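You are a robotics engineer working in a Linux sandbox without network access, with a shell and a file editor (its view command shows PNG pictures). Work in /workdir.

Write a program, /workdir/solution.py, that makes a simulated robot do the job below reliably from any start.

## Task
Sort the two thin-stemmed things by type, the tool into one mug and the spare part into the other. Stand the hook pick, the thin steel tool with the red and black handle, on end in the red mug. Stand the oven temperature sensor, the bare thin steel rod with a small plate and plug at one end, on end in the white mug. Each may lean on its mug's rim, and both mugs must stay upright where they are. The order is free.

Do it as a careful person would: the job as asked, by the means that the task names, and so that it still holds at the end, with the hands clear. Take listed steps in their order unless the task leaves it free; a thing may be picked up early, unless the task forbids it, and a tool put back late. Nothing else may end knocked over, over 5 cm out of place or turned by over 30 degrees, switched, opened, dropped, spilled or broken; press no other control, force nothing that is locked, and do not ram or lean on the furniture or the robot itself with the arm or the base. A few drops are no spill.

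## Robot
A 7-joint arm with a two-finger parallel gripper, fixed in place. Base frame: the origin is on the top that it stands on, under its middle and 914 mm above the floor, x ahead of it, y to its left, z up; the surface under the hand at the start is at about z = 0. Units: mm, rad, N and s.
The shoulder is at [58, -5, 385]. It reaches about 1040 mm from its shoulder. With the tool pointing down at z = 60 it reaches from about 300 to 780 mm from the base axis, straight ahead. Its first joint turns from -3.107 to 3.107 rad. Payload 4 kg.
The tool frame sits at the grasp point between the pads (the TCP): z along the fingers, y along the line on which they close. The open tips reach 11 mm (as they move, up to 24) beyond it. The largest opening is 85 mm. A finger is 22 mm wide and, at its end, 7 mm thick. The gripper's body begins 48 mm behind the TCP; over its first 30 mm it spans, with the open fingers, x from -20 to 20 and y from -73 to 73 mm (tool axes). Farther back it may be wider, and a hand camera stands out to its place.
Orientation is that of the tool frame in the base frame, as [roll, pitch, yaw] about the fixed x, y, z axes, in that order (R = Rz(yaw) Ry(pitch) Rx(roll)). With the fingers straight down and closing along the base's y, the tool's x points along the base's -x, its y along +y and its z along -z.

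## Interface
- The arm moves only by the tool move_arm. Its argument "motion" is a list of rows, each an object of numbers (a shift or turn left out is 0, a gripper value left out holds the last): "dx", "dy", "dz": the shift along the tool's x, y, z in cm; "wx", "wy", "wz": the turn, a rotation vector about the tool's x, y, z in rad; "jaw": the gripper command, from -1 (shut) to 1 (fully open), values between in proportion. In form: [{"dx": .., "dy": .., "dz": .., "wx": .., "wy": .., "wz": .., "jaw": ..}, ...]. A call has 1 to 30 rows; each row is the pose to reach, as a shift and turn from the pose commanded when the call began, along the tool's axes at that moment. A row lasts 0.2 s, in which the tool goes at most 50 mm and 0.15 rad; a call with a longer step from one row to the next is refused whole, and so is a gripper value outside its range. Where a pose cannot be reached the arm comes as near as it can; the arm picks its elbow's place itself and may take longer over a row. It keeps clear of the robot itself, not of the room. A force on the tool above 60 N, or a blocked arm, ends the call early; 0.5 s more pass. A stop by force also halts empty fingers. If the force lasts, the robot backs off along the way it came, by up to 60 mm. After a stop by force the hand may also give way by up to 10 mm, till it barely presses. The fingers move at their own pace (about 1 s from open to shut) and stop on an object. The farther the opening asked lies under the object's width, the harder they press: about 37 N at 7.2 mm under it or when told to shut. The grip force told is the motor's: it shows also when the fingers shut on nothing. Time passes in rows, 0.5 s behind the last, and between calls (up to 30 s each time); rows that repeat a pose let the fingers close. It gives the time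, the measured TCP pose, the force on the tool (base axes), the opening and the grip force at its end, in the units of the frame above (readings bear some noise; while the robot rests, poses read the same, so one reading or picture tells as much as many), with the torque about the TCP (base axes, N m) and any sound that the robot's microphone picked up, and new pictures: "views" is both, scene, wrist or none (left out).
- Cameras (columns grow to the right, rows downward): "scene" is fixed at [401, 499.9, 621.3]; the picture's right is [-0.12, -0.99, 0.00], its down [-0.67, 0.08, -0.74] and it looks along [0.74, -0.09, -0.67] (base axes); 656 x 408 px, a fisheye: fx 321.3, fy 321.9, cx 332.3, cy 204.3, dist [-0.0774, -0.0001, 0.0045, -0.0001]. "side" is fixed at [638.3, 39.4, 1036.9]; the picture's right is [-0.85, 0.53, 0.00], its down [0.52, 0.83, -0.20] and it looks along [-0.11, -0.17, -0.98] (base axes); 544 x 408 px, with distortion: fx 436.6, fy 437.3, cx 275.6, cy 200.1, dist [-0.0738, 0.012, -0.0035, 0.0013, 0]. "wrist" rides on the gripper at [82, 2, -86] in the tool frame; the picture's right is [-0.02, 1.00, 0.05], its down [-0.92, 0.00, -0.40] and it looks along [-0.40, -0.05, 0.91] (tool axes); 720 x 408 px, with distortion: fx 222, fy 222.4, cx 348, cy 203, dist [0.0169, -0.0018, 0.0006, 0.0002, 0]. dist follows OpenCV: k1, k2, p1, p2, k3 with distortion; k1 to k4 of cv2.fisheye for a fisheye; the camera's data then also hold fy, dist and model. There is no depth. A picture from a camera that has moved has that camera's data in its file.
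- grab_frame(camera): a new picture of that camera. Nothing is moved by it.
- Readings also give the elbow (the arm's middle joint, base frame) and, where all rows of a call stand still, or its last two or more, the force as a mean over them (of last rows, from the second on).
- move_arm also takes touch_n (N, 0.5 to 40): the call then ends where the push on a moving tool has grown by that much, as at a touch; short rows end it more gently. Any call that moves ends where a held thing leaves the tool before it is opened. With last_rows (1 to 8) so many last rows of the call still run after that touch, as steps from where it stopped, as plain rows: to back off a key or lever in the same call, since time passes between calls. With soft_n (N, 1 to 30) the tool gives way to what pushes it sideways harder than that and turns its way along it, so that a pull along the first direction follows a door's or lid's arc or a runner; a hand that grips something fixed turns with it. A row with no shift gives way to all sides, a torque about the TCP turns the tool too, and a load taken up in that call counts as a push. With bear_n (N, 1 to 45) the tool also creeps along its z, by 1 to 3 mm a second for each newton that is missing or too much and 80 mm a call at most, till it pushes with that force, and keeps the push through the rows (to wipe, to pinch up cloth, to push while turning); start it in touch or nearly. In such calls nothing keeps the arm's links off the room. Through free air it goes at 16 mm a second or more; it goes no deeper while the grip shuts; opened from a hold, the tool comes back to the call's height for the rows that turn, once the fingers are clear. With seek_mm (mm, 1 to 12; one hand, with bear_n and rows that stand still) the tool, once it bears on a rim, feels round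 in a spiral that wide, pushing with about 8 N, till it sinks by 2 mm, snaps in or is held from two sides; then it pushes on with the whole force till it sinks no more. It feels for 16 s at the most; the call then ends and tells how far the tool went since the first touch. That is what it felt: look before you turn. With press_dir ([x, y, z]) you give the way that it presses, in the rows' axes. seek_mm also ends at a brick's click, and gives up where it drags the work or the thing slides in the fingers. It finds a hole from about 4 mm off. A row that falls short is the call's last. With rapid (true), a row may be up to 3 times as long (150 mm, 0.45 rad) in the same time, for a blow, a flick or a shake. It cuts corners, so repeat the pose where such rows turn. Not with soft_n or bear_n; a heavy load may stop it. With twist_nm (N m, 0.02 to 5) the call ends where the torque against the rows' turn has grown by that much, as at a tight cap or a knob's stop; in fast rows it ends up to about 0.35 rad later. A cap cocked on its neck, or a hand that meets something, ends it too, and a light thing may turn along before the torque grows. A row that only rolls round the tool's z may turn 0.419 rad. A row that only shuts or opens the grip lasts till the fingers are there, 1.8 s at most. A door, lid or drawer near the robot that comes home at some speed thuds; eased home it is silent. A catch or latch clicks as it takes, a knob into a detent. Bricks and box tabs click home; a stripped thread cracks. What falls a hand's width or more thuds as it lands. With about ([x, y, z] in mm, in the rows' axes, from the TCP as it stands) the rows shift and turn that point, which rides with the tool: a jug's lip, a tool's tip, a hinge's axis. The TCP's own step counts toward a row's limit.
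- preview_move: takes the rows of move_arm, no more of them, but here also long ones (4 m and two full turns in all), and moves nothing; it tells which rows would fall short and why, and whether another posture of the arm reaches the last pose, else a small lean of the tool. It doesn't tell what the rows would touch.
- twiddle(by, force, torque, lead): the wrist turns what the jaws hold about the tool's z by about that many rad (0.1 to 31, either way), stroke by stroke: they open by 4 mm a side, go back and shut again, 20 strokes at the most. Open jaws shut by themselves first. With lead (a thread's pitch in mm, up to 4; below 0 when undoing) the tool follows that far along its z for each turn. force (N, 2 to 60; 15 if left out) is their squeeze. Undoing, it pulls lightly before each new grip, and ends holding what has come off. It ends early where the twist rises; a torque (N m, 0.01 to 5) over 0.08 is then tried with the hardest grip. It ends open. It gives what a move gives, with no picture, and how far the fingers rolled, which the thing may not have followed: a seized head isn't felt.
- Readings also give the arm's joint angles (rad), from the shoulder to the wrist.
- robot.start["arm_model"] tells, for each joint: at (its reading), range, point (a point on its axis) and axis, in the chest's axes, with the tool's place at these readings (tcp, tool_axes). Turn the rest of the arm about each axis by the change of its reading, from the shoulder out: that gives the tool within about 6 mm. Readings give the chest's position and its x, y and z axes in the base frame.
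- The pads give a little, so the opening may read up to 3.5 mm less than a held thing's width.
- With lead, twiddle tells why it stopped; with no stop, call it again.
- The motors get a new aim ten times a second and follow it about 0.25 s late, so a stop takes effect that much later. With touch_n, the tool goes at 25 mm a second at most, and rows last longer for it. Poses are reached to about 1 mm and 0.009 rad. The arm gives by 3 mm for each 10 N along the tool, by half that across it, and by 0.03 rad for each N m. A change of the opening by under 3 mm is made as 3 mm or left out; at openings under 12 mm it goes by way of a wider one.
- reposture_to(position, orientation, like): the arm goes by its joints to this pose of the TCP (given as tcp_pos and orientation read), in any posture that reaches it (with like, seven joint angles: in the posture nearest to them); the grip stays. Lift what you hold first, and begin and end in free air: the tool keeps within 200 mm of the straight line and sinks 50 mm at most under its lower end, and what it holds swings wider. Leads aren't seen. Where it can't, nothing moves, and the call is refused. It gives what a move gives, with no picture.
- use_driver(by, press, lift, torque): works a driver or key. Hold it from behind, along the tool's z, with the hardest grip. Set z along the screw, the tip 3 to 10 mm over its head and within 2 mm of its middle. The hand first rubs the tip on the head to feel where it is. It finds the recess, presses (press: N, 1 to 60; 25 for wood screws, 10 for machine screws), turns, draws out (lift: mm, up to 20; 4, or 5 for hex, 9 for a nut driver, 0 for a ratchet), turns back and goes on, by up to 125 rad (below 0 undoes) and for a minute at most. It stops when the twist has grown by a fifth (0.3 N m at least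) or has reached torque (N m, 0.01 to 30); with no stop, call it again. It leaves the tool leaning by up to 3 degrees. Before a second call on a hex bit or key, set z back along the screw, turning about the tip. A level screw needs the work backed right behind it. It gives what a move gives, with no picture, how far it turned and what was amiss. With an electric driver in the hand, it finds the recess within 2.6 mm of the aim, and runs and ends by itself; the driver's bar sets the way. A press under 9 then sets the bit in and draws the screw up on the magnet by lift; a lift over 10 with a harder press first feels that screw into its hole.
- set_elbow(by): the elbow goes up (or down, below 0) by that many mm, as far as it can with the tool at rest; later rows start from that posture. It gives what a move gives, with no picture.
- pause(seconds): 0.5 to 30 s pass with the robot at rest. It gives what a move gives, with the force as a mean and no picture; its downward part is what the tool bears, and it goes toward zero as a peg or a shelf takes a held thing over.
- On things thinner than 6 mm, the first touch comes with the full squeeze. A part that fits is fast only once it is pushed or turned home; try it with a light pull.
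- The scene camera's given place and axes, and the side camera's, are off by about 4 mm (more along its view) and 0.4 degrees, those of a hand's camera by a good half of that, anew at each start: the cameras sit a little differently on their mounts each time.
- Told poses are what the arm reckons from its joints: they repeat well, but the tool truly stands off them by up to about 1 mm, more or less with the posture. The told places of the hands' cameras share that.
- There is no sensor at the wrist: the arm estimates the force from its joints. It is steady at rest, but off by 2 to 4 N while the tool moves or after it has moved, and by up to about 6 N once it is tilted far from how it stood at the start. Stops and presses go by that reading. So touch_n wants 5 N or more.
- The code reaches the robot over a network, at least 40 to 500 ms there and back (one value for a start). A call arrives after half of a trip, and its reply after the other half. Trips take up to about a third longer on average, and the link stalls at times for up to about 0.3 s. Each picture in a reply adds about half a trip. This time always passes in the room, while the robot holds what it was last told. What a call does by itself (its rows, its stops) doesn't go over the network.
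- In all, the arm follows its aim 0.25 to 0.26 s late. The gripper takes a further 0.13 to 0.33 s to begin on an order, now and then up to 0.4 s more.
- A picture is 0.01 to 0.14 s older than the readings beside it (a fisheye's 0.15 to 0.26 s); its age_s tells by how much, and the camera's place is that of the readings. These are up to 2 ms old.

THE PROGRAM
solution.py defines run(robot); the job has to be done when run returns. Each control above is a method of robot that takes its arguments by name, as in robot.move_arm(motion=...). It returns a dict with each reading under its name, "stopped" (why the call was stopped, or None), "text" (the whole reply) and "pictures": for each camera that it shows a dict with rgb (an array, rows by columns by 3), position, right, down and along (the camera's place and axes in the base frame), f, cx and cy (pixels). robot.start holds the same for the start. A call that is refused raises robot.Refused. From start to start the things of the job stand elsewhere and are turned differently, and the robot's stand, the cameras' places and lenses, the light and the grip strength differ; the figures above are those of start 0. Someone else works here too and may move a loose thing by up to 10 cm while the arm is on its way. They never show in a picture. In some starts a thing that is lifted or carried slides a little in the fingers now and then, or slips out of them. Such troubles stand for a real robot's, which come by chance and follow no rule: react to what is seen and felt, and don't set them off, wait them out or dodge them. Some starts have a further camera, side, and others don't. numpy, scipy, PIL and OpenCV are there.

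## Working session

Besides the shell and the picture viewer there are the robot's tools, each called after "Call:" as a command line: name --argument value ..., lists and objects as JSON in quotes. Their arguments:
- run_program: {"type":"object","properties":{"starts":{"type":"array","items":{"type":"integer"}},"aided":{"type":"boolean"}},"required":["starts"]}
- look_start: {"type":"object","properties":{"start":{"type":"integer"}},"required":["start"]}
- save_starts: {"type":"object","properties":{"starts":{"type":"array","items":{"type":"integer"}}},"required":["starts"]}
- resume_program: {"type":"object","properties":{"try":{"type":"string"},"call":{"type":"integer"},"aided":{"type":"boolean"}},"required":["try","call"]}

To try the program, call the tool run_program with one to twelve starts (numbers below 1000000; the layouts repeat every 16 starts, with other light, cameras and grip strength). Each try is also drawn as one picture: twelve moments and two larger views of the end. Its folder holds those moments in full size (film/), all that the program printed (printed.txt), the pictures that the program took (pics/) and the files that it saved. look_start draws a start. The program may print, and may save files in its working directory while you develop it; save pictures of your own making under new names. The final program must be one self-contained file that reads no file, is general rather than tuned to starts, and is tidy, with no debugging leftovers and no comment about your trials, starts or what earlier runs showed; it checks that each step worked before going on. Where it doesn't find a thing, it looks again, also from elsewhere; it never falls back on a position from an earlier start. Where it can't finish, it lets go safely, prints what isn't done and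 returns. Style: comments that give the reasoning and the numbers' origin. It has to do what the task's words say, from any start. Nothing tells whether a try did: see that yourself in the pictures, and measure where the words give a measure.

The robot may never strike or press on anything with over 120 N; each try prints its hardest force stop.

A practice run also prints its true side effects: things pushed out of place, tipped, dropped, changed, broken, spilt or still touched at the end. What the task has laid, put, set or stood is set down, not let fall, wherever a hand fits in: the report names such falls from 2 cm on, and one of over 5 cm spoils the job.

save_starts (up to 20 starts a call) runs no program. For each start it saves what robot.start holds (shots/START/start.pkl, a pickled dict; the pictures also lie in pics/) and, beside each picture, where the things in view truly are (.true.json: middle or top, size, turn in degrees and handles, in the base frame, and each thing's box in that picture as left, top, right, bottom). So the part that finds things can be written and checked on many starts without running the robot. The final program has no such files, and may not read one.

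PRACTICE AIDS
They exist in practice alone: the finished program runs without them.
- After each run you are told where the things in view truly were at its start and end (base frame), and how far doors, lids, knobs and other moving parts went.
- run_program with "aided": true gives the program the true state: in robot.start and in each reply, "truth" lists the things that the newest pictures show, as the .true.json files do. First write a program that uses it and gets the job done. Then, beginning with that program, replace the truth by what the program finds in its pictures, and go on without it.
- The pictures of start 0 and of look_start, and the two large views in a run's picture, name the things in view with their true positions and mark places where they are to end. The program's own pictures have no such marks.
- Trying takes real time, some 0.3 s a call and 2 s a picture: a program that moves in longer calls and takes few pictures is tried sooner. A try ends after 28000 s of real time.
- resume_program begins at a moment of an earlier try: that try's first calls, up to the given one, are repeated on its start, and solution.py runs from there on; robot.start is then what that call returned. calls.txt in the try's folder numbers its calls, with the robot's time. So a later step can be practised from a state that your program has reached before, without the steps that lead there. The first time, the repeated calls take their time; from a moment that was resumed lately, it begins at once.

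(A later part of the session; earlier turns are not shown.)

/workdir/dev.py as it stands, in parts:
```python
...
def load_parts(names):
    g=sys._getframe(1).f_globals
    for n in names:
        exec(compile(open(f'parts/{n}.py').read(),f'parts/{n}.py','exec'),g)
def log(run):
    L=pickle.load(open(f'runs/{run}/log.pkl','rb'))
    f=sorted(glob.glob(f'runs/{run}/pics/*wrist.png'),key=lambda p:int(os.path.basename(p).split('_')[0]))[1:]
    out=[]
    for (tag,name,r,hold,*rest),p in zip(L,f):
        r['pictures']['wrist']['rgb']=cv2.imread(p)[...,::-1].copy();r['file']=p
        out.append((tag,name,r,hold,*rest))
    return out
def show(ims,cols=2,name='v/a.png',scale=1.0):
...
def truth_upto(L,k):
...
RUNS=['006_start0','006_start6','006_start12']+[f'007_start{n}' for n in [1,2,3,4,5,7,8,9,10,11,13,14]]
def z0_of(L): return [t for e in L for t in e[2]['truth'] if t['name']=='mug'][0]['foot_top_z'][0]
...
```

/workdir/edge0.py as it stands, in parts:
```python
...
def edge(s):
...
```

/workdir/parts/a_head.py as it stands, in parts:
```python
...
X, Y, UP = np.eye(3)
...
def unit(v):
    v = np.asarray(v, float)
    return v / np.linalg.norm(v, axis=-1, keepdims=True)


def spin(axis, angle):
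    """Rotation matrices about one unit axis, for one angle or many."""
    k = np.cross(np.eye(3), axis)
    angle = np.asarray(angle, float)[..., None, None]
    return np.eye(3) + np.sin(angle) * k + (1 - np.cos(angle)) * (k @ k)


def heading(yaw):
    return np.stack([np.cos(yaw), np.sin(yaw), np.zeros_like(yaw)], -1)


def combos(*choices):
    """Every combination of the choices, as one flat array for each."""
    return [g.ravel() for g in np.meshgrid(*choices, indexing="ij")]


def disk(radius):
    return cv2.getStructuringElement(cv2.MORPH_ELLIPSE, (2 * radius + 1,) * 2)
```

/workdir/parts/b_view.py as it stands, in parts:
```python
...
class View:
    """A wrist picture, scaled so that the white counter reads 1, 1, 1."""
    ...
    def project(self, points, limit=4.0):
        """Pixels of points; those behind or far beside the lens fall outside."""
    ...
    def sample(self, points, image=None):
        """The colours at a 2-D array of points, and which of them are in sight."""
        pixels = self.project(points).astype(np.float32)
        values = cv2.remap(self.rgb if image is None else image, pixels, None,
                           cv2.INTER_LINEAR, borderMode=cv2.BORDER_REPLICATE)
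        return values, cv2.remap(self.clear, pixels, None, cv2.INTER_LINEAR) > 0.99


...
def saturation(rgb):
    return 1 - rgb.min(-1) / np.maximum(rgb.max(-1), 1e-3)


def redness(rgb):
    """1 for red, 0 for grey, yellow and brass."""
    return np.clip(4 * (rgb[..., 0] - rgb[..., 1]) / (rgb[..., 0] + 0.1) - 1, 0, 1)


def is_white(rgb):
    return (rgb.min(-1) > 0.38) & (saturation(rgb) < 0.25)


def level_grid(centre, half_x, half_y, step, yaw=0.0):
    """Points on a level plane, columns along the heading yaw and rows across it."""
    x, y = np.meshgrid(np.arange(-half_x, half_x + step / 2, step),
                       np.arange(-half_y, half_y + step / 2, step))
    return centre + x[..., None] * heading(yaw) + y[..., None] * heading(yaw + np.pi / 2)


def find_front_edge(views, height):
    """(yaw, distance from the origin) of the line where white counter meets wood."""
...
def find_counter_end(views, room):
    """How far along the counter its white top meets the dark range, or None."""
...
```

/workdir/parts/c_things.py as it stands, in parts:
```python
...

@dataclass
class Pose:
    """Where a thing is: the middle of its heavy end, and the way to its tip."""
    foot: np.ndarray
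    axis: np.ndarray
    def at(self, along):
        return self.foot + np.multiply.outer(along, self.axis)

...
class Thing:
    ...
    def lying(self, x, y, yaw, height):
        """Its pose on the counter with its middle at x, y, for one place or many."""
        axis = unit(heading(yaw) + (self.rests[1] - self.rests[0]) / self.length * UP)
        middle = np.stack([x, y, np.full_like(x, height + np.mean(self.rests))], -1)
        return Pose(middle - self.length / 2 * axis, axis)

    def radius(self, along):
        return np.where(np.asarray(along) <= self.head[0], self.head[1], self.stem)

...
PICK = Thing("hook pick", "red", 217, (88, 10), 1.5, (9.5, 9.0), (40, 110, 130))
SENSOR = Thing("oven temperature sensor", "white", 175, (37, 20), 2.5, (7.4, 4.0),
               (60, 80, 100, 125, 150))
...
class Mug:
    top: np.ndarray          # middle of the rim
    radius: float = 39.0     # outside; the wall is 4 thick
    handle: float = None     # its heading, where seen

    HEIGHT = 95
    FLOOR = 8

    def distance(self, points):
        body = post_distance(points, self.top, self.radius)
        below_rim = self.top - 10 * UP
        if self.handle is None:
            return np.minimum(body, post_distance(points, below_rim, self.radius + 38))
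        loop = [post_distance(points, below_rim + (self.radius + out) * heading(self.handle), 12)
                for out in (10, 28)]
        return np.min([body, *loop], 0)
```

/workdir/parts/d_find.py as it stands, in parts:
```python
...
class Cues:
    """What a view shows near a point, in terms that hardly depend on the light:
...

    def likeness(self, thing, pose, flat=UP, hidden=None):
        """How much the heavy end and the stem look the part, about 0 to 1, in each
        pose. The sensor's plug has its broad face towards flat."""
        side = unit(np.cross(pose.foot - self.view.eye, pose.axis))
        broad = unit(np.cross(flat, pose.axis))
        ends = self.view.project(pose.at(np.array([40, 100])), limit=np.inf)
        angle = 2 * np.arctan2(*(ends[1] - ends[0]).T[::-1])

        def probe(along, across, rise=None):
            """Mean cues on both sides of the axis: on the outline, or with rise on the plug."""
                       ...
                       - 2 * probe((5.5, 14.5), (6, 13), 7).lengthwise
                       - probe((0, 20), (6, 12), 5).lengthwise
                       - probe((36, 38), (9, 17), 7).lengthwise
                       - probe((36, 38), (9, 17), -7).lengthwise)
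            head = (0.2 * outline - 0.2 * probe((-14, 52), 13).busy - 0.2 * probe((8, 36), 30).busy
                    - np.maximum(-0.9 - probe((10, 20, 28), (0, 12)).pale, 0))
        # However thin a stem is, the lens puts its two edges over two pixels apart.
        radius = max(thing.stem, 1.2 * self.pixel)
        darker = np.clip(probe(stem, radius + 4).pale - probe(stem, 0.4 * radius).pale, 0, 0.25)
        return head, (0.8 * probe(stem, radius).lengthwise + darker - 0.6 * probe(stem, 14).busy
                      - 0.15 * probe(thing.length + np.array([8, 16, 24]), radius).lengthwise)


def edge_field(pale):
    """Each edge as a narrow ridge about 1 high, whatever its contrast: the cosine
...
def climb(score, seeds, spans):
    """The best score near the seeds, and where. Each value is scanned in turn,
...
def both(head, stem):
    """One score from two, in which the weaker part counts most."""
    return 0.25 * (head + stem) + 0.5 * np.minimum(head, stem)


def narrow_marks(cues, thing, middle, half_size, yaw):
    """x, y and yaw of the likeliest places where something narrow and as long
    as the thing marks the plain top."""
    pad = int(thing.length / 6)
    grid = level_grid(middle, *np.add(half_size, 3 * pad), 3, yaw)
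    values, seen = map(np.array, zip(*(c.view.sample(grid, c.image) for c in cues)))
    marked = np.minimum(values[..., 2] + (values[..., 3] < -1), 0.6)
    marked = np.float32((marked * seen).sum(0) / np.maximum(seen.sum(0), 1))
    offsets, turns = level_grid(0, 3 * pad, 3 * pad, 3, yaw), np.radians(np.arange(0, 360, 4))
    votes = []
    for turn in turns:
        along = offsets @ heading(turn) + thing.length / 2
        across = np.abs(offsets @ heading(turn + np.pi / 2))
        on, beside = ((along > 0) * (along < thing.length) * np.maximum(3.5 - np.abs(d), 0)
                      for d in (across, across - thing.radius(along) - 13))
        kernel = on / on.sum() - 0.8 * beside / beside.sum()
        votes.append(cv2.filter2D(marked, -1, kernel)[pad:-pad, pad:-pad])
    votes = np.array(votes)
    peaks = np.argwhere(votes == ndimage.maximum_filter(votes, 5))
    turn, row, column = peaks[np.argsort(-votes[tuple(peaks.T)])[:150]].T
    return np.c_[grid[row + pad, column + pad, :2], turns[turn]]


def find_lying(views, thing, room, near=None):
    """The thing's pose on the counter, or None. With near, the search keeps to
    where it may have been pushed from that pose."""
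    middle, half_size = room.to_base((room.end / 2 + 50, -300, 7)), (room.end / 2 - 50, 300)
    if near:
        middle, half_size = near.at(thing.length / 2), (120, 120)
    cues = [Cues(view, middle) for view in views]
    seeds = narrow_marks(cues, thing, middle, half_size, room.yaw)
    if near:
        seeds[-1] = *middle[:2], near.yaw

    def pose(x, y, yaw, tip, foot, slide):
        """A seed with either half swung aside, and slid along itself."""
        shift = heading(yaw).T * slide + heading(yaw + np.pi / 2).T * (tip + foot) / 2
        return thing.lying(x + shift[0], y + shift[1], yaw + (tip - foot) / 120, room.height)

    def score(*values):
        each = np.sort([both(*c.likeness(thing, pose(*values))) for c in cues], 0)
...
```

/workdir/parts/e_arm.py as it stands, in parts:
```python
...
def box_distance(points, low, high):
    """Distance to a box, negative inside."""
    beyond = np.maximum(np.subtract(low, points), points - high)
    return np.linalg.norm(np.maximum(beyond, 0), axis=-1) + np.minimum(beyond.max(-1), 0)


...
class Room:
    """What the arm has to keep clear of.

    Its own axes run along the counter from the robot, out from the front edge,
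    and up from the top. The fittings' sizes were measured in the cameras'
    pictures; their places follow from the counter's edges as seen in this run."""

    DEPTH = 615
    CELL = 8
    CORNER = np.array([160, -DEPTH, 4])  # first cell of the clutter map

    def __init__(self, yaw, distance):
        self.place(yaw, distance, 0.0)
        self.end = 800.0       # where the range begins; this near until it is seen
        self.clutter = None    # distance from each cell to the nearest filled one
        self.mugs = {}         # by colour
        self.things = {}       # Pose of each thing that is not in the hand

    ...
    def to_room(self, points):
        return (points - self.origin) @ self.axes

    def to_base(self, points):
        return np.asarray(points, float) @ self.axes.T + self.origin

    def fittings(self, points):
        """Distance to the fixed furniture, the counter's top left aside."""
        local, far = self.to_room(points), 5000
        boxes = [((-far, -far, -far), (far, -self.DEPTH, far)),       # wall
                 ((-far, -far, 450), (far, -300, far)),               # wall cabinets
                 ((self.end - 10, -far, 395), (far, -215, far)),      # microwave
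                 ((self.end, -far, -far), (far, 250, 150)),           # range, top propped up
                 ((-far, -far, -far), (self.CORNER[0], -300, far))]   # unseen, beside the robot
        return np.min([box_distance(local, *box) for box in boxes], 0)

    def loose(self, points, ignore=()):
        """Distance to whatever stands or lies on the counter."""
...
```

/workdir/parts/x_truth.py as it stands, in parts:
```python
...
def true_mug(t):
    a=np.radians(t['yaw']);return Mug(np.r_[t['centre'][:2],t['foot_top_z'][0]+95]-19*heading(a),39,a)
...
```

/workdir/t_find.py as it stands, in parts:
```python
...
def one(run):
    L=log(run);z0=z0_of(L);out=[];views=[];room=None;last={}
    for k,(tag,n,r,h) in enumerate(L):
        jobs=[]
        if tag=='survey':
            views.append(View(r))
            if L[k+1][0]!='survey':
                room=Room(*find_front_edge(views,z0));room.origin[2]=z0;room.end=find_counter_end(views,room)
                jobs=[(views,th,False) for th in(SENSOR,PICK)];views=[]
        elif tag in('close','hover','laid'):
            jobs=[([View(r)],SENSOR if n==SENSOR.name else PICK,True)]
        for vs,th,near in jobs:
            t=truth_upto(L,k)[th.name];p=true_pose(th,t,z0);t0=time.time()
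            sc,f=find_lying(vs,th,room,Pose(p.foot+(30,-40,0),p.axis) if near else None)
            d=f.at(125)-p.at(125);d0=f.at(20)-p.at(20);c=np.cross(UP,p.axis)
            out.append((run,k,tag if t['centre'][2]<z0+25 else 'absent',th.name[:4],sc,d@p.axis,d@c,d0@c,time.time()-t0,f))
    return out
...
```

View /workdir/v/a.png

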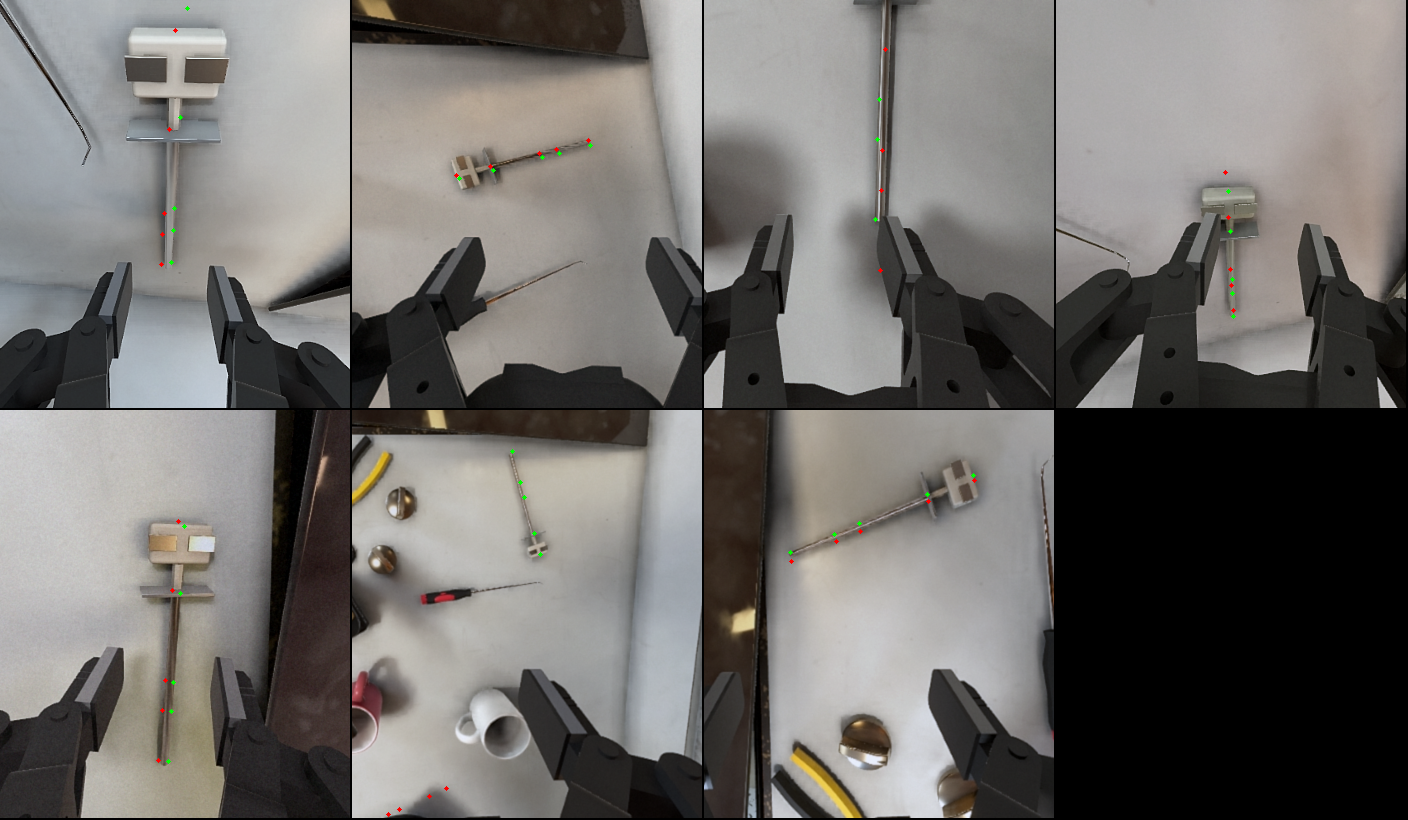

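```bash
cd /workdir && python3 - <<'EOF'
s=open('parts/d_find.py').read()
s=s.replace('''        darker = np.clip(probe(stem, radius + 4).pale - probe(stem, 0.4 * radius).pale, 0, 0.25)
        return head, (0.8 * probe(stem, radius).lengthwise + darker - 0.6 * probe(stem, 14).busy
''','''        core = probe(stem, 0.35 * radius)
        darker = np.clip(probe(stem, radius + 3).pale - core.pale, -0.1, 0.5)
        return head, (0.5 * probe(stem, radius).lengthwise + 0.4 * core.lengthwise + 0.5 * darker
                      - 0.6 * probe(stem, (radius + 6, 14)).busy
''')
old=s[s.index("def narrow_marks("):]
new='''def narrow_marks(cues, thing, middle, half_size, yaw):
    """x, y and yaw of the likeliest places where something narrow and as long
    as the thing marks the plain top."""
    pad = int(thing.length / 6)
    grid = level_grid(middle, *np.add(half_size, 3 * pad), 3, yaw)
    values, seen = cues.view.sample(grid, cues.image)
    marked = seen * np.minimum(values[..., 2] + (values[..., 3] < -1), 0.6)
    offsets, turns = level_grid(0, 3 * pad, 3 * pad, 3, yaw), np.radians(np.arange(0, 360, 4))
    votes = []
    for turn in turns:
        along = offsets @ heading(turn) + thing.length / 2
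        across = np.abs(offsets @ heading(turn + np.pi / 2))
        on, beside = ((along > 0) * (along < thing.length) * np.maximum(3.5 - np.abs(d), 0)
                      for d in (across, across - thing.radius(along) - 13))
        kernel = on / on.sum() - 0.8 * beside / beside.sum()
        votes.append(cv2.filter2D(marked, -1, kernel)[pad:-pad, pad:-pad])
    votes = np.array(votes)
    peaks = np.argwhere(votes == ndimage.maximum_filter(votes, 5))
    turn, row, column = peaks[np.argsort(-votes[tuple(peaks.T)])[:150]].T
    return np.c_[grid[row + pad, column + pad, :2], turns[turn]]


def fit_lying(view, thing, room, near=None):
    """The score and pose of the best match on the counter. With near, the search
    keeps to where the thing may have been pushed from that pose."""
    middle, half_size = room.to_base((room.end / 2 + 50, -300, 7)), (room.end / 2 - 50, 300)
    if near:
        middle, half_size = near.at(thing.length / 2), (120, 120)
    cues = Cues(view, middle)
    seeds = narrow_marks(cues, thing, middle, half_size, room.yaw)
    if near:
        seeds[-1] = *middle[:2], near.yaw

    def pose(x, y, yaw, tip, foot, slide):
        """A seed with either half swung aside, and slid along itself."""
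        shift = heading(yaw).T * slide + heading(yaw + np.pi / 2).T * (tip + foot) / 2
        return thing.lying(x + shift[0], y + shift[1], yaw + (tip - foot) / 120, room.height)

    score, values = climb(lambda *values: both(*cues.likeness(thing, pose(*values))),
                          np.pad(seeds, ((0, 0), (0, 3))), (0, 0, 0, 8, 8, 26))
    return score, pose(*values)


def rim_votes(view, grid, step):
    """For each point of a level grid, how much of a mug's rim shows round it."""
    pale, seen = view.sample(grid, np.log(view.rgb[..., 1] + 0.1))
    edges = edge_field(cv2.GaussianBlur(pale, (0, 0), 0.8)) * cv2.erode(np.uint8(seen), disk(2))[..., None]
    x, y, _ = level_grid(0, 48, 48, step).transpose(2, 0, 1)
    ring, angle = np.exp(-((np.hypot(x, y) - Mug.RADIUS + 2) / 4) ** 2), 2 * np.arctan2(y, x)
    return -(cv2.filter2D(edges[..., 0], -1, ring * np.cos(angle))
             + cv2.filter2D(edges[..., 1], -1, ring * np.sin(angle))) / ring.sum()


def find_rims(views, middle, half_size, yaw, rises=(0,)):
    """(score, middle) of the likeliest rims, best first. Views agree on a rim only
    at its true height, so that is searched too, as rises over middle."""
    grids = np.array([level_grid(middle + rise * UP, *half_size, 1.5, yaw) for rise in rises])
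    votes = np.array([np.mean([rim_votes(view, grid, 1.5) for view in views], 0) for grid in grids])
    rims = []
    for _ in range(4):
        best = np.unravel_index(votes.argmax(), votes.shape)
        rims.append((votes[best], grids[best]))
        votes[:, np.linalg.norm(grids[best[0]] - grids[best], axis=-1) < 70] = 0
    return rims


'''
s=s.replace(old,new)
open('parts/d_find.py','w').write(s)
s=open('parts/c_things.py').read()
s=s.replace("    radius: float = 39.0     # outside; the wall is 4 thick\n","").replace("    HEIGHT = 95\n","    RADIUS = 39              # outside; the wall is 4 thick\n    HEIGHT = 95\n").replace("self.top, self.radius","self.top, self.RADIUS").replace("self.radius + 38","self.RADIUS + 38").replace("self.radius + out","self.RADIUS + out")
open('parts/c_things.py','w').write(s)
s=open('parts/x_truth.py').read().replace(",39,a)",",a)");open('parts/x_truth.py','w').write(s)
s=open('t_find.py').read()
s=s.replace("sc,f=find_lying(vs,th,room,Pose(p.foot+(30,-40,0),p.axis) if near else None)","""F=[fit_lying(v,th,room,Pose(p.foot+(30,-40,0),p.axis) if near else None) for v in vs];sc,f=max(F,key=lambda a:a[0])
            for a,b in F:
                if np.linalg.norm(b.foot-p.foot)>50: out.append((run,k,'absent',th.name[:4],a,99,99,99,0,b))""")
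open('t_find.py','w').write(s)
EOF
cat > t_mug.py <<'EOF'
from dev import *
load_parts(['a_head','b_view','c_things','d_find','e_arm','x_truth'])
np.set_printoptions(suppress=True,precision=1,linewidth=200)
for run in RUNS:
    L=log(run);z0=z0_of(L);views=[];done=False;o=[]
    for k,(tag,n,r,h) in enumerate(L):
        M=[true_mug(t) for t in truth_upto(L,k).values() if t['name']=='mug']
        err=lambda p:min((p-m.top for m in M),key=np.linalg.norm).round().astype(int)
        if tag=='survey' and not done:
            views.append(View(r))
            if L[k+1][0]!='survey':
                done=True;room=Room(*find_front_edge(views,0));room.end=find_counter_end(views,room);t=time.time()
                R=find_rims(views,room.to_base((room.end/2+50,-300,95)),(room.end/2-50,340),room.yaw,range(-18,15,3))
                o+=[f'{s:.2f}{err(p)}' for s,p in R[:2]]+[f'{R[2][0]:.2f} t{time.time()-t:.0f} |']
        if tag in('mug','in','back','check'):
            m=sorted(M,key=lambda m:room.to_room(m.top)[1])[n==PICK.name]
            R=find_rims([View(r)],m.top,(150,150),0);e=[(s,p) for s,p in R if np.linalg.norm(p-m.top)<40]
            o+=[f'{tag[0]}{e[0][0]:.2f}/{np.linalg.norm(err(e[0][1])):.0f}' if e else tag[0]+'--']
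            if tag=='mug': o+=['(%.2f)'%max(s for s,p in R if np.linalg.norm(err(p))>20)]
    print(run[9:],*o)
EOF
export OMP_NUM_THREADS=1 OPENBLAS_NUM_THREADS=1; python3 t_find.py; python3 t_mug.py
```

```text
('absent', 'hook') 50 bad 50 score [0.44 0.48 0.55 0.89] t 0.0
('absent', 'oven') 50 bad 50 score [0.26 0.29 0.37 0.56] t 0.3
('close', 'hook') 19 bad 0 score [0.9  0.92 0.98 1.09] mean [-1.9  0.  -0.4] sd [1.9 2.  2.2] max [6.3 3.5 4.9] t 0.4
('close', 'oven') 45 bad 0 score [0.51 0.61 0.73 1.03] mean [-0.5  0.2  0.3] sd [2.5 2.1 1.5] max [6.6 7.6 4.1] t 0.4
('hover', 'hook') 19 bad 0 score [0.7  0.72 0.79 0.93] mean [-1.3 -0.1 -0.4] sd [2.1 1.3 1.7] max [5.3 2.7 4. ] t 0.5
('hover', 'oven') 45 bad 0 score [0.28 0.47 0.65 0.93] mean [ 0.7 -0.6 -0.3] sd [3.1 2.7 1.6] max [10.5  7.2  4.1] t 0.4
('laid', 'oven') 16 bad 0 score [0.58 0.63 0.78 0.93] mean [-0.5 -0.2 -0.3] sd [2.2 1.5 1.1] max [5.7 3.1 3. ] t 0.4
('survey', 'hook') 34 bad 0 score [0.7  0.82 1.   1.18] mean [-2.5  1.   0.7] sd [2.6 2.4 2.3] max [8.9 5.8 5.3] t 3.5
('survey', 'oven') 30 bad 1 score [0.47 0.54 0.8  1.12] mean [-1.6  0.9  1. ] sd [3.5 2.8 2.9] max [10.4  8.5  7.6] t 3.3
('007_start11', 10, 'survey', 'oven') [   0.51 -224.24 -198.68 -130.16]
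0 0.63[-1 -2 -6] 0.47[-3 -1 -6] 0.16 t2 | m0.45/2 (0.17) i0.59/2 b0.54/2 c0.65/3 c0.62/0 m0.58/3 (0.26) i0.18/2 b0.34/3 c0.62/2 c0.52/3
6 0.54[-1 -2 -5] 0.51[ 2  1 -2] 0.16 t1 | m0.54/2 (0.20) i0.70/2 b0.66/2 c0.68/2 c0.62/0 m0.58/3 (0.21) i0.22/9 b0.27/9 c0.58/4 c0.63/4
12 0.54[ 1  0 -5] 0.44[ 0 -4 -5] 0.19 t2 | m0.67/3 (0.18) i0.58/3 b0.61/3 c0.66/3 c0.54/0 m0.51/3 (0.21) i0.24/19 b0.25/4 c0.52/0 c0.55/4
1 0.55[-1  1 -3] 0.43[-2  4 -6] 0.15 t2 | m0.45/5 (0.17) i0.49/4 b0.60/4 c0.65/4 c0.60/4 m0.22/2 (0.23) i0.21/6 b0.25/10 c0.55/3 c0.53/4
2 0.58[0 4 1] 0.48[1 7 4] 0.22 t2 | m0.55/6 (0.19) i0.44/10 b0.55/10 c0.65/4 c0.61/5 m0.31/7 (0.29) i-- b0.19/10 c0.52/6 c0.54/7
3 0.59[-3 -2 -7] 0.47[-2  2 -7] 0.19 t2 | m0.59/4 (0.23) i0.65/4 b0.64/4 c0.69/5 c0.66/5 m0.36/4 (0.18) i0.16/36 b0.27/9 c0.61/4 c0.52/8
4 0.43[-1  2  7] 0.37[-2  1  4] 0.16 t2 | m0.56/4 (0.24) i0.50/8 b0.59/8 c0.61/2 c0.63/6 m0.48/6 (0.32) i0.44/33 b0.54/16 c0.54/4 c0.53/4
5 0.54[-1  0 -2] 0.38[-2  0 -2] 0.17 t2 | m0.70/4 (0.23) i0.17/22 b0.16/13 c0.63/3 c0.62/3 m0.23/4 (0.25) i-- b0.35/7 c0.52/2 c0.55/4
7 0.42[ 0 -1 -5] 0.34[-4 -2 -5] 0.17 t2 | m-- (0.30) i0.25/7 b0.30/18 c0.53/3 c0.58/0
8 0.53[ 0  2 -4] 0.47[ 2  0 -4] 0.21 t2 | m0.53/6 (0.13) i0.56/5 b0.62/7 c0.58/4 c0.56/5 m0.43/3 (0.22) i0.13/3 b0.27/40 c0.66/4 c0.54/4
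9 0.51[ 1 -4 -5] 0.50[-1 -3 -5] 0.16 t2 | m0.40/5 (0.18) i0.59/10 b0.59/7 c0.60/4 c0.59/4 m0.60/3 (0.25) i0.26/16 b0.19/12 c0.55/2 c0.36/3
10 0.48[1 3 1] 0.47[0 2 1] 0.17 t2 | m0.53/4 (0.17) i0.57/4 b0.56/4 c0.69/4 c0.60/4 m0.61/2 (0.22) i0.26/9 b0.25/4 c0.66/3 c0.54/4
11 0.62[-2 -2 -6] 0.41[ 1 -3 -9] 0.14 t2 | m0.65/3 (0.34) i0.61/6 b0.63/4 c0.67/4 c0.63/2 m0.44/4 (0.26) i0.11/28 b0.28/16 c0.45/4 c0.52/3
13 0.55[ 0  3 -2] 0.46[ 0  0 -2] 0.20 t2 | m0.53/4 (0.24) i0.55/2 b0.60/3 c0.71/4 c0.66/4 m0.24/3 (0.21) i0.24/6 b0.29/4 c0.60/6 c0.66/4
14 0.47[5 0 0] 0.45[ 1  0 -3] 0.21 t2 | m0.58/3 (0.23) i-- b0.25/17 c0.61/3 c0.54/4 m0.65/4 (0.22) i0.20/17 b0.28/40 c0.55/5 c0.56/4
```

```bash
cd /workdir && cat >> parts/d_find.py <<'EOF'
def find_mugs(views, room):
    """Both mugs by colour, or None. True rims score over 0.33, others under 0.23."""
    rims = find_rims(views, room.to_base((room.end / 2 + 50, -300, Mug.HEIGHT)),
                     (room.end / 2 - 50, 340), room.yaw, range(-21, 19, 3))[:2]
    turns = np.radians(np.arange(0, 360, 5))
    mugs, reds = [], []
    for _, top in rims:
        def ring(out, below):
            return top + np.multiply.outer(np.add(out, Mug.RADIUS), heading(turns)) - np.outer(below, UP)[:, None]

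        wall, loop = ring([0] * 4, (20, 40, 60, 80)), ring((12, 22, 30, 33, 30, 22), (18, 22, 32, 45, 58, 68))
        red, edges = 0, 0
        for view in views:
            cues = Cues(view, top)
            values, seen = view.sample(wall, cues.image)
            red += (values[..., 4] * seen * (heading(turns) @ (view.eye - top) > Mug.RADIUS)).mean()
            for side in (-6, 0, 6):
                values, seen = view.sample(loop + side * heading(turns + np.pi / 2), cues.image)
                edges += np.log(np.where(seen, values[..., 2], 0.1).mean(0) + 0.03)
        mugs.append(Mug(top, turns[np.argmax(edges)]))
        reds.append(red)
    if rims[1][0] < 0.27 or max(reds) < 2 * min(reds):
        return None
    return {"red": mugs[np.argmax(reds)], "white": mugs[np.argmin(reds)]}


def bare_counter(view):
    """Where the picture shows the bare top. Shadows and patches of lamplight fade
    into its white, whereas things are set off from it by an edge."""
    rgb = cv2.GaussianBlur(view.rgb, (0, 0), 1.0)
    slope = np.hypot(*np.gradient(np.log(rgb.min(2) + 0.25)))
    smooth = cv2.morphologyEx(np.uint8((slope < 0.05) & (rgb.max(2) > 0.27)), cv2.MORPH_OPEN, disk(1))
    _, patches = cv2.connectedComponents(smooth, connectivity=4)
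    bare = smooth * (np.bincount(patches.ravel(), is_white(rgb).ravel()) > 150)[patches]
    return cv2.dilate(bare, disk(1))


def map_clutter(views, room):
    """Which cells over the counter are filled: those that hide some of it from one
    view, and that no view sees the bare top or the wooden floor through."""
    shape = np.ceil(((room.end, 60, 270) - room.CORNER) / room.CELL).astype(int)
    local = room.CORNER + room.CELL * np.indices(shape).reshape(3, shape[0], -1).transpose(1, 2, 0)
    hides, sightings, free = 0, 0, False
    for view in views:
        wood = np.uint8((saturation(view.rgb) > 0.35) & (view.rgb.max(2) > 0.25))
        wood = cv2.erode(cv2.morphologyEx(wood, cv2.MORPH_CLOSE, disk(1)), disk(2))
        kind, seen = view.sample(room.to_base(local), np.float32(np.dstack([bare_counter(view), wood])))
        eye = room.to_room(view.eye)
        behind = eye + (local - eye) * (eye[2] / np.maximum(eye[2] - local[..., 2:], 1))
        on_top = box_distance(behind[..., :2], (100, -room.DEPTH), (room.end, 0)) < -10
        free |= seen & ((kind[..., 0] > 0.5) | (kind[..., 1] > 0.5) & (behind[..., 1] > 0))
        hides += seen & on_top
        sightings += seen
    return (~free & (hides > 0) & (hides + sightings > 3)).reshape(shape)


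EOF
sed -i 's/    CELL = 8/    CELL = 6/; s/CORNER = np.array(\[160, -DEPTH, 4\])/CORNER = np.array([160, -DEPTH, 5])/' parts/e_arm.py
cat > t_hull.py <<'EOF'
from dev import *
load_parts(['a_head','b_view','c_things','d_find','e_arm','x_truth'])
np.set_printoptions(suppress=True,precision=0,linewidth=200)
ims=[]
for run in RUNS[3:]:
    L=log(run);z0=z0_of(L);k=[i for i,e in enumerate(L) if e[0]=='close'][0];views=[View(e[2]) for e in L[:k] if e[0]=='survey']
    room=Room(*find_front_edge(views,0));room.end=find_counter_end(views,room);T=truth_upto(L,len(L))
    mugs=find_mugs(views,room);M=sorted([true_mug(t) for t in T.values() if t['name']=='mug'],key=lambda m:room.to_room(m.top)[1])
    room.origin[2]=np.mean([m.top[2] for m in mugs.values()])-93
    t=time.time();occ=map_clutter(views,room);t=time.time()-t
    room.clutter=ndimage.distance_transform_edt(~occ)*6
    d=T['impact driver'];bit=np.r_[d['centre'][:2],z0+198]+np.outer([-60,100,120,140,150],heading(np.radians(d['yaw'])))
    print(run[9:],[(np.linalg.norm(mugs[c].top-m.top).round().item(),round(np.degrees(np.angle(np.exp(1j*(mugs[c].handle-m.handle)))))) for c,m in zip(['white','red'],M)],'bit',room.loose(bit),'small',room.loose(np.array([np.r_[t['centre'][:2],t['foot_top_z'][1]] for t in T.values() if t['name'] in('range knob','knob bezel','pliers')])),round(t,1))
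    H=(occ*(np.arange(occ.shape[2])+1)).max(2).T[::-1];im=cv2.applyColorMap(np.uint8(H*5.5),cv2.COLORMAP_JET)[...,::-1].copy();im[H==0]=255
    im=cv2.resize(im,None,fx=2.7,fy=2.7,interpolation=0)
    for t in T.values():
        if t['name'] in(PICK.name,SENSOR.name): continue
        c=room.to_room(t['centre']+(np.array([(1,1,0),(1,-1,0),(-1,-1,0),(-1,1,0)])*t['size']/2)@spin(UP,np.radians(t['yaw'])).T)
        c=((c-room.CORNER)/6+.5)*2.7;cv2.polylines(im,[np.int32(np.c_[c[:,0],im.shape[0]-c[:,1]])],True,(0,0,0))
    ims.append(im)
show(ims,4)
EOF
python3 t_hull.py
```

```text
1 [(3.0, -129), (7.0, -153)] bit [-2. -3. -3. 15. 25.] small [-3. -3. -3. -3. -3.] 0.8
2 [(9.0, -4), (4.0, -1)] bit [ 2. -1. -0. 15. 25.] small [-2. -3. -1. -2. -0.] 0.8
3 [(8.0, 3), (7.0, 0)] bit [-1.  3. -3. 14. 24.] small [-2. -3. -3. -3. -3.] 0.8
4 [(7.0, -6), (4.0, 5)] bit [ 5. 15. 25. 39. 42.] small [-3.  0. -3.  0.  2.] 0.7
5 [(3.0, -1), (2.0, -6)] bit [ 1. -3. -2. 13. 23.] small [-3. -3. -3. -3. -3.] 0.8
7 [(7.0, 2), (5.0, -2)] bit [-3. -3. -3. 12. 21.] small [-3. -3. -3. -3. -2.] 0.7
8 [(4.0, -10), (4.0, 2)] bit [-1. -3. -0. 17. 26.] small [-3. -3. -3. -1. -3.] 0.8
9 [(6.0, 1), (7.0, 69)] bit [ 1.  4. -3. 17. 27.] small [-3. -3. -3. -1. -3.] 0.8
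10 [(3.0, 0), (2.0, -3)] bit [-3. -3. -2. 14. 24.] small [-3. -3. -3. -3.  9.] 0.7
11 [(6.0, -1), (9.0, -5)] bit [-3. -3. -3. 14. 24.] small [-3. -3. -3. -3. -3.] 0.8
13 [(2.0, 2), (3.0, -3)] bit [ 1. -2. -3. 10. 19.] small [-3. -3. -3. -3. -3.] 0.8
14 [(3.0, 0), (5.0, -7)] bit [-3. -2. -2. 15. 24.] small [-3. -3. -3. -3. -3.] 0.7
```

View /workdir/v/a.png

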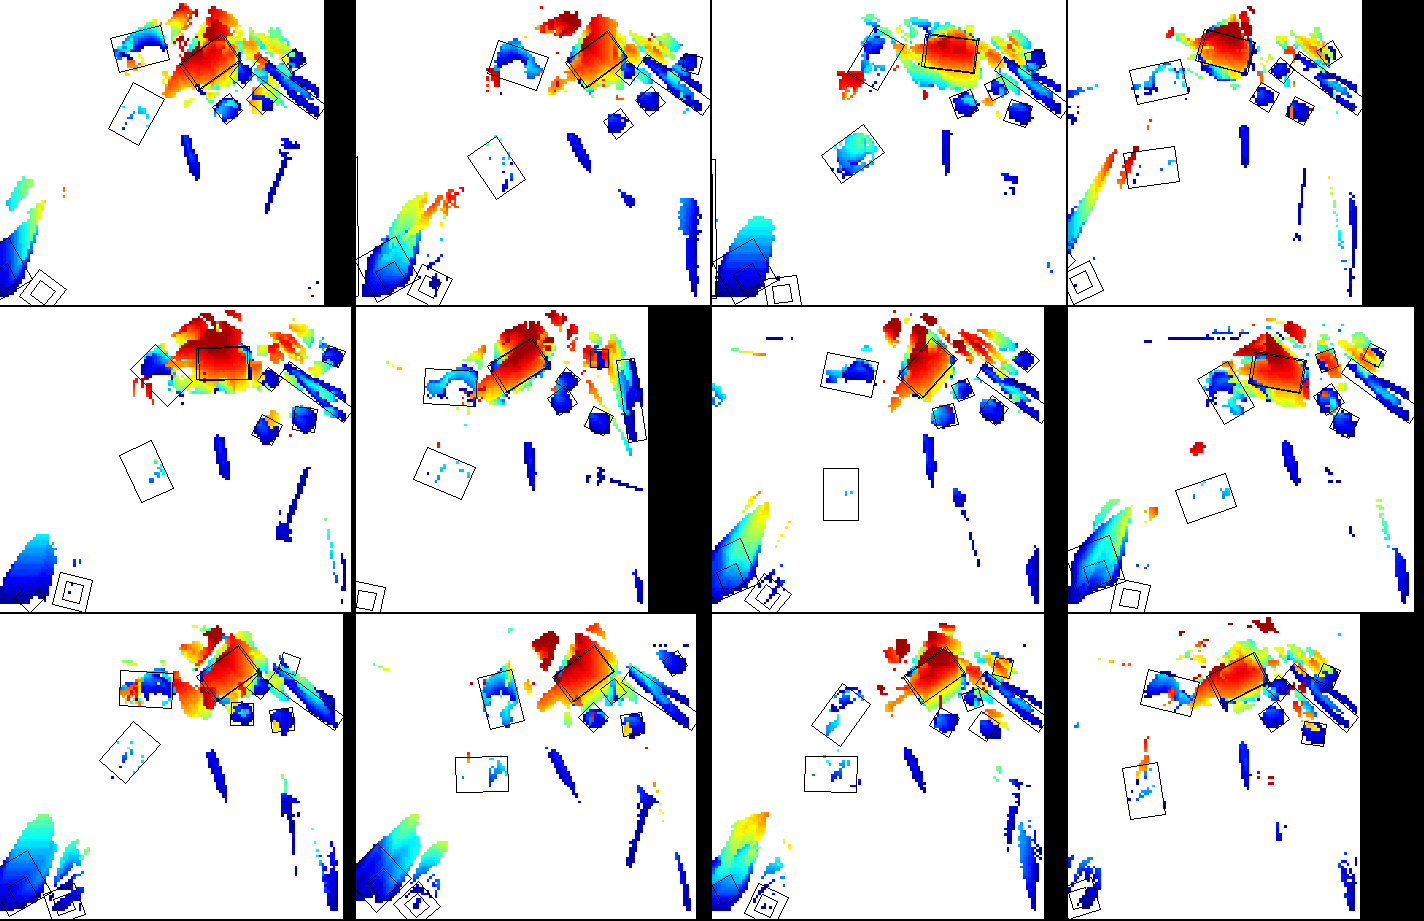

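```bash
cd /workdir && cat > t_drv.py <<'EOF'
from dev import *
load_parts(['a_head','b_view','c_things','d_find','e_arm','x_truth'])
G=np.stack(np.meshgrid(np.arange(-90,160,3.),np.arange(-60,61,3.),np.arange(0,270,3.),indexing='ij'),-1);sh=G.shape[:3];G=G.reshape(sh[0],-1,3)
F=S=Rd=D=0
for run in RUNS:
    L=log(run);z0=z0_of(L);d=truth_upto(L,len(L))['impact driver']
    P=G@spin(UP,np.radians(d['yaw'])).T+np.r_[d['centre'][:2],z0]
    for e in L:
        if e[0] in('survey','check','mug','close','over'):
            v=View(e[2]);sat=saturation(v.rgb)
            k,seen=v.sample(P,np.float32(np.dstack([(v.rgb.max(2)>.33),redness(v.rgb)])));F=F+k[...,0]*seen;Rd=Rd+k[...,1]*seen;S=S+seen
F=(F/S).reshape(sh);Rd=(Rd/S).reshape(sh)
ims=[]
for a,o in[(F.min(1).T[::-1],0),(F.min(0).T[::-1],0),(F[:,:,55:].min(2).T,0),(1-Rd.max(1).T[::-1],0)]:
    im=np.dstack([cv2.resize(np.float32(a*1.7),None,fx=5,fy=5,interpolation=0)]*3);im[-8:,2::50]=(1,0,0);im[-3::-50,:8]=(1,0,0);ims.append(im)
show(ims,4,scale=.85)
EOF
python3 t_drv.py
```

```text
(no output)
```

View /workdir/v/a.png

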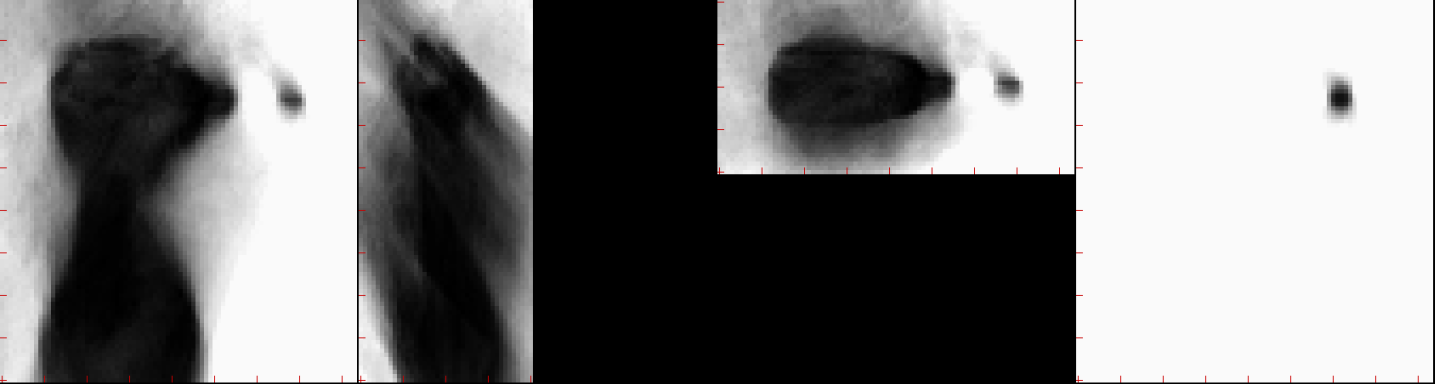

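```bash
cd /workdir && cat > t_han.py <<'EOF'
from dev import *
load_parts(['a_head','b_view','c_things','d_find','e_arm','x_truth'])
G=np.stack(np.meshgrid(np.arange(25,90,1.),np.arange(-20,21,1.),np.arange(0,100,1.),indexing='ij'),-1);sh=G.shape[:3];G=G.reshape(sh[0],-1,3)
F=S=0
for run in RUNS:
    L=log(run);z0=z0_of(L);views=[View(e[2]) for e in L if e[0]=='survey'][:4];room=Room(*find_front_edge(views,0))
    m=sorted([true_mug(t) for t in truth_upto(L,len(L)).values() if t['name']=='mug'],key=lambda m:room.to_room(m.top)[1])[1]
    P=G@spin(UP,m.handle).T+m.top-95*UP
    for e in L:
        if e[0] in('survey','check','mug'):
            v=View(e[2]);k,seen=v.sample(P,np.float32(saturation(v.rgb)<.3));F=F+k*seen;S=S+seen
F=(F/S).reshape(sh);ims=[]
for a in[F[:,20].T[::-1],F[:,:,72].T,F[:,:,55].T]:
    im=np.dstack([cv2.resize(np.float32(a*2.5),None,fx=3,fy=3,interpolation=0)]*3);im[-8:,16::30]=(1,0,0);im[-2::-30,:8]=(1,0,0);ims.append(im)
show(ims,3)
EOF
python3 t_han.py
```

```text
(no output)
```

View /workdir/v/a.png

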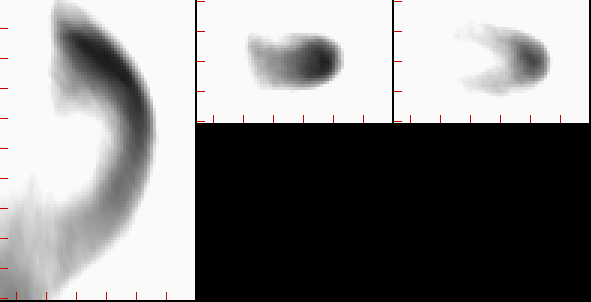

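```bash
cd /workdir && python3 - <<'EOF'
s=open('parts/d_find.py').read()
old=s[s.index("def find_mugs("):s.index("def bare_counter(")]
new='''def find_mugs(views, room):
    """Both mugs by colour, or None. True rims score over 0.33, others under 0.23."""
    rims = find_rims(views, room.to_base((room.end / 2 + 50, -300, Mug.HEIGHT)),
                     (room.end / 2 - 50, 340), room.yaw, range(-21, 19, 3))[:2]
    turns = np.radians(np.arange(0, 360, 2))
    out, arc = heading(turns), np.radians(np.arange(-15, 76, 15))[:, None, None]
    mugs, reds = [], []
    for _, top in rims:
        wall = top + Mug.RADIUS * out - np.arange(20, 81, 20)[:, None, None] * UP
        # The handle is half a ring, 32 in radius and 13 thick, round a point 45 under the rim.
        loop = top + Mug.RADIUS * out - 45 * UP + 32 * (np.cos(arc) * out + np.sin(arc) * UP)
        red, handle = 0, 0
        for view in views:
            cues = Cues(view, top)
            values, seen = view.sample(wall, cues.image)
            red += (values[..., 4] * seen * (out @ (view.eye - top) > Mug.RADIUS)).mean()
            handle += cues.tube(loop, np.cos(arc) * UP - np.sin(arc) * out, 6.5).mean(0)
        mugs.append(Mug(top, turns[ndimage.gaussian_filter1d(handle, 2, mode="wrap").argmax()]))
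        reds.append(red)
    if rims[1][0] < 0.27 or max(reds) < 2 * min(reds):
        return None
    return {"red": mugs[np.argmax(reds)], "white": mugs[np.argmin(reds)]}


'''
s=s.replace(old,new)
s=s.replace('''    def likeness(self, thing''','''    def tube(self, points, direction, radius):
        """How well edges run along both sides of a tube through the points."""
        run = self.view.project(points + direction) - self.view.project(points)
        angle = 2 * np.arctan2(run[..., 1], run[..., 0])
        side = radius * unit(np.cross(points - self.view.eye, direction))
        sides = (self.view.sample(points + sign * side, self.image) for sign in (-1, 1))
        return sum(seen * (v[..., 0] * np.cos(angle) + v[..., 1] * np.sin(angle)) for v, seen in sides)

    def likeness(self, thing''')
old=s[s.index("def map_clutter("):]
new='''def find_driver(views, room):
    """Foot and axes of the black impact driver, or None."""
    solid = np.array([(x, y, z) for x, z, r in DRIVER for y in (-0.6 * r, 0.6 * r)])
    beside = np.array([(x, y, z) for x, z, r in DRIVER for y in (-1.3 * r - 7, 1.3 * r + 7)])
    points = np.vstack([[(95, 0, 199)], solid, beside])  # first the red collar of its bit
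    images = [cv2.GaussianBlur(np.dstack([view.rgb.max(2) < 0.33, redness(view.rgb)]), (0, 0), 2)
              for view in views]

    def score(x, y, yaw):
        placed = np.c_[x, y, np.full_like(x, room.height)][:, None] + points @ spin(UP, -yaw)
        total = 0
        for view, image in zip(views, images):
            values, seen = view.sample(placed, image)
            dark, around = np.split(np.where(seen, values[..., 0], 0.4)[:, 1:], 2, axis=1)
            total += dark.mean(1) - 0.7 * around.mean(1) + 0.1 * values[:, 0, 1] * seen[:, 0]
        return total / len(views)

    grid = level_grid(room.to_base((room.end / 2 + 100, -250, 30)), room.end / 2 - 100, 250, 12, room.yaw)
    bare = sum(np.prod(view.sample(grid, 1 - image[..., 0]), 0) for view, image in zip(views, images))
    spots = grid.reshape(-1, 3)[np.argsort(bare, None)[:300]]
    spot, yaw = combos(range(len(spots)), np.radians(np.arange(0, 360, 15)))
    seeds = np.c_[spots[spot, :2], yaw]
    best, (x, y, yaw) = climb(score, seeds[np.argsort(-score(*seeds.T))[:40]], (12, 12, 0.25))
    return best, np.array([x, y, room.height]), spin(UP, yaw)


def map_clutter(views, room):
    """Which cells over the counter are filled. Columns rise from the top for as
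    long as no view sees the bare top through them. The driver overhangs, so it
    is put in by its shape."""
    cells = room.cells()
    sightings, free = 0, False
    for view in views:
        bare, seen = view.sample(cells.reshape(len(cells), -1, 3), bare_counter(view))
        free |= seen & (bare > 0)
        sightings += seen
    filled = np.logical_and.accumulate((~free & (sightings > 1)).reshape(cells.shape[:3]), axis=2)
    best, foot, axes = find_driver(views, room)
    for x, z, radius in DRIVER:
        filled |= np.linalg.norm(cells - foot - axes @ (x, 0, z), axis=-1) < radius + 3
    return filled


'''
s=s.replace(old,new)
open('parts/d_find.py','w').write(s)
s=open('parts/c_things.py').read()
s=s.replace('''

@dataclass
class Mug''','''
# The impact driver as balls (ahead, up, radius): battery, grip, head, chuck and bit.
DRIVER = [(-28, 25, 34), (18, 25, 34), (-15, 70, 22), (-15, 100, 18), (-13, 130, 18),
          (-8, 162, 24), (-30, 203, 28), (-5, 212, 29), (22, 201, 26), (48, 199, 14),
          (66, 199, 11), (86, 199, 6), (100, 199, 7), (116, 199, 7)]


@dataclass
class Mug''')
open('parts/c_things.py','w').write(s)
s=open('parts/e_arm.py').read()
s=s.replace('''    def fittings(self''','''    def cells(self):
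        """The middles of the clutter map's cells."""
        shape = np.int32(((self.end - 8, -8, 260) - self.CORNER) / self.CELL)
        return self.to_base(self.CORNER + self.CELL * np.moveaxis(np.indices(shape), 0, -1))

    def fittings(self''')
open('parts/e_arm.py','w').write(s)
s=open('t_hull.py').read()
s=s.replace("'bit',room.loose(bit)","'drv',round(D[0],2),(D[1]-d['centre'])[:2],(D[1]+D[2]@(120,0,198)-bit[2])").replace("    print(run[9:]","    D=find_driver(views,room);print(run[9:]").replace("RUNS[3:]","RUNS").replace("show(ims,4)","show(ims[3:],4,scale=.8)")
open('t_hull.py','w').write(s)
EOF
python3 t_hull.py
```

```text
0 [(6.0, 0), (7.0, -1)] drv 0.49 [-3. -3.] [-3. -3. -4.] small [-3. -3. -3. -3. -3.] 0.8
6 [(5.0, 1), (3.0, 2)] drv 0.47 [-2. -9.] [-7. -1. -2.] small [-3. -3. -3. -3. -3.] 0.7
12 [(6.0, 117), (5.0, -1)] drv 0.5 [-1. -6.] [-3. -4. -3.] small [-3. -3. -3. -3. 45.] 0.8
1 [(3.0, -1), (7.0, 3)] drv 0.44 [-3. -1.] [-2. -2. -2.] small [-3. -3. -3. -3. -3.] 0.9
2 [(9.0, -1), (4.0, 0)] drv 0.45 [ 0. -2.] [-8.  9.  4.] small [-2. -3. -1. -2. -0.] 0.9
3 [(8.0, -103), (7.0, 0)] drv 0.47 [-4.  9.] [-5. -0. -5.] small [-2. -3. -3. -3. -3.] 0.9
4 [(7.0, 0), (4.0, 0)] drv 0.44 [ 5. -1.] [ 1. -4.  8.] small [-3.  0. -3.  0.  2.] 0.9
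5 [(3.0, 1), (2.0, -1)] drv 0.41 [ 1. -2.] [-0.  4.  0.] small [-3. -3. -3. -3. -3.] 0.9
7 [(7.0, -2), (5.0, 3)] drv 0.5 [ 5. -2.] [ 5. -2. -3.] small [-3. -3. -3. -3.  1.] 0.9
8 [(4.0, 3), (4.0, 1)] drv 0.58 [-4. -1.] [-4.  1. -2.] small [-3. -3. -3. -1. -3.] 0.9
9 [(6.0, 0), (7.0, 0)] drv 0.56 [-2. -2.] [-1. -1. -3.] small [-3. -3. -3. -1. -3.] 0.9
10 [(3.0, -1), (2.0, 1)] drv 0.42 [-18. -13.] [-20. 146.   3.] small [-3. -3. -3. -3.  9.] 0.9
11 [(6.0, -2), (9.0, -2)] drv 0.41 [-4.  1.] [-1. -2. -6.] small [-3. -3. -3. -3. -3.] 0.9
13 [(2.0, 1), (3.0, 154)] drv 0.48 [-4.  4.] [-1.  2.  0.] small [-3. -3. -3. -3. -3.] 0.9
14 [(3.0, 0), (5.0, -3)] drv 0.51 [-3.  2.] [-3.  3.  0.] small [-3. -3. -3. -3. -3.] 0.9
```

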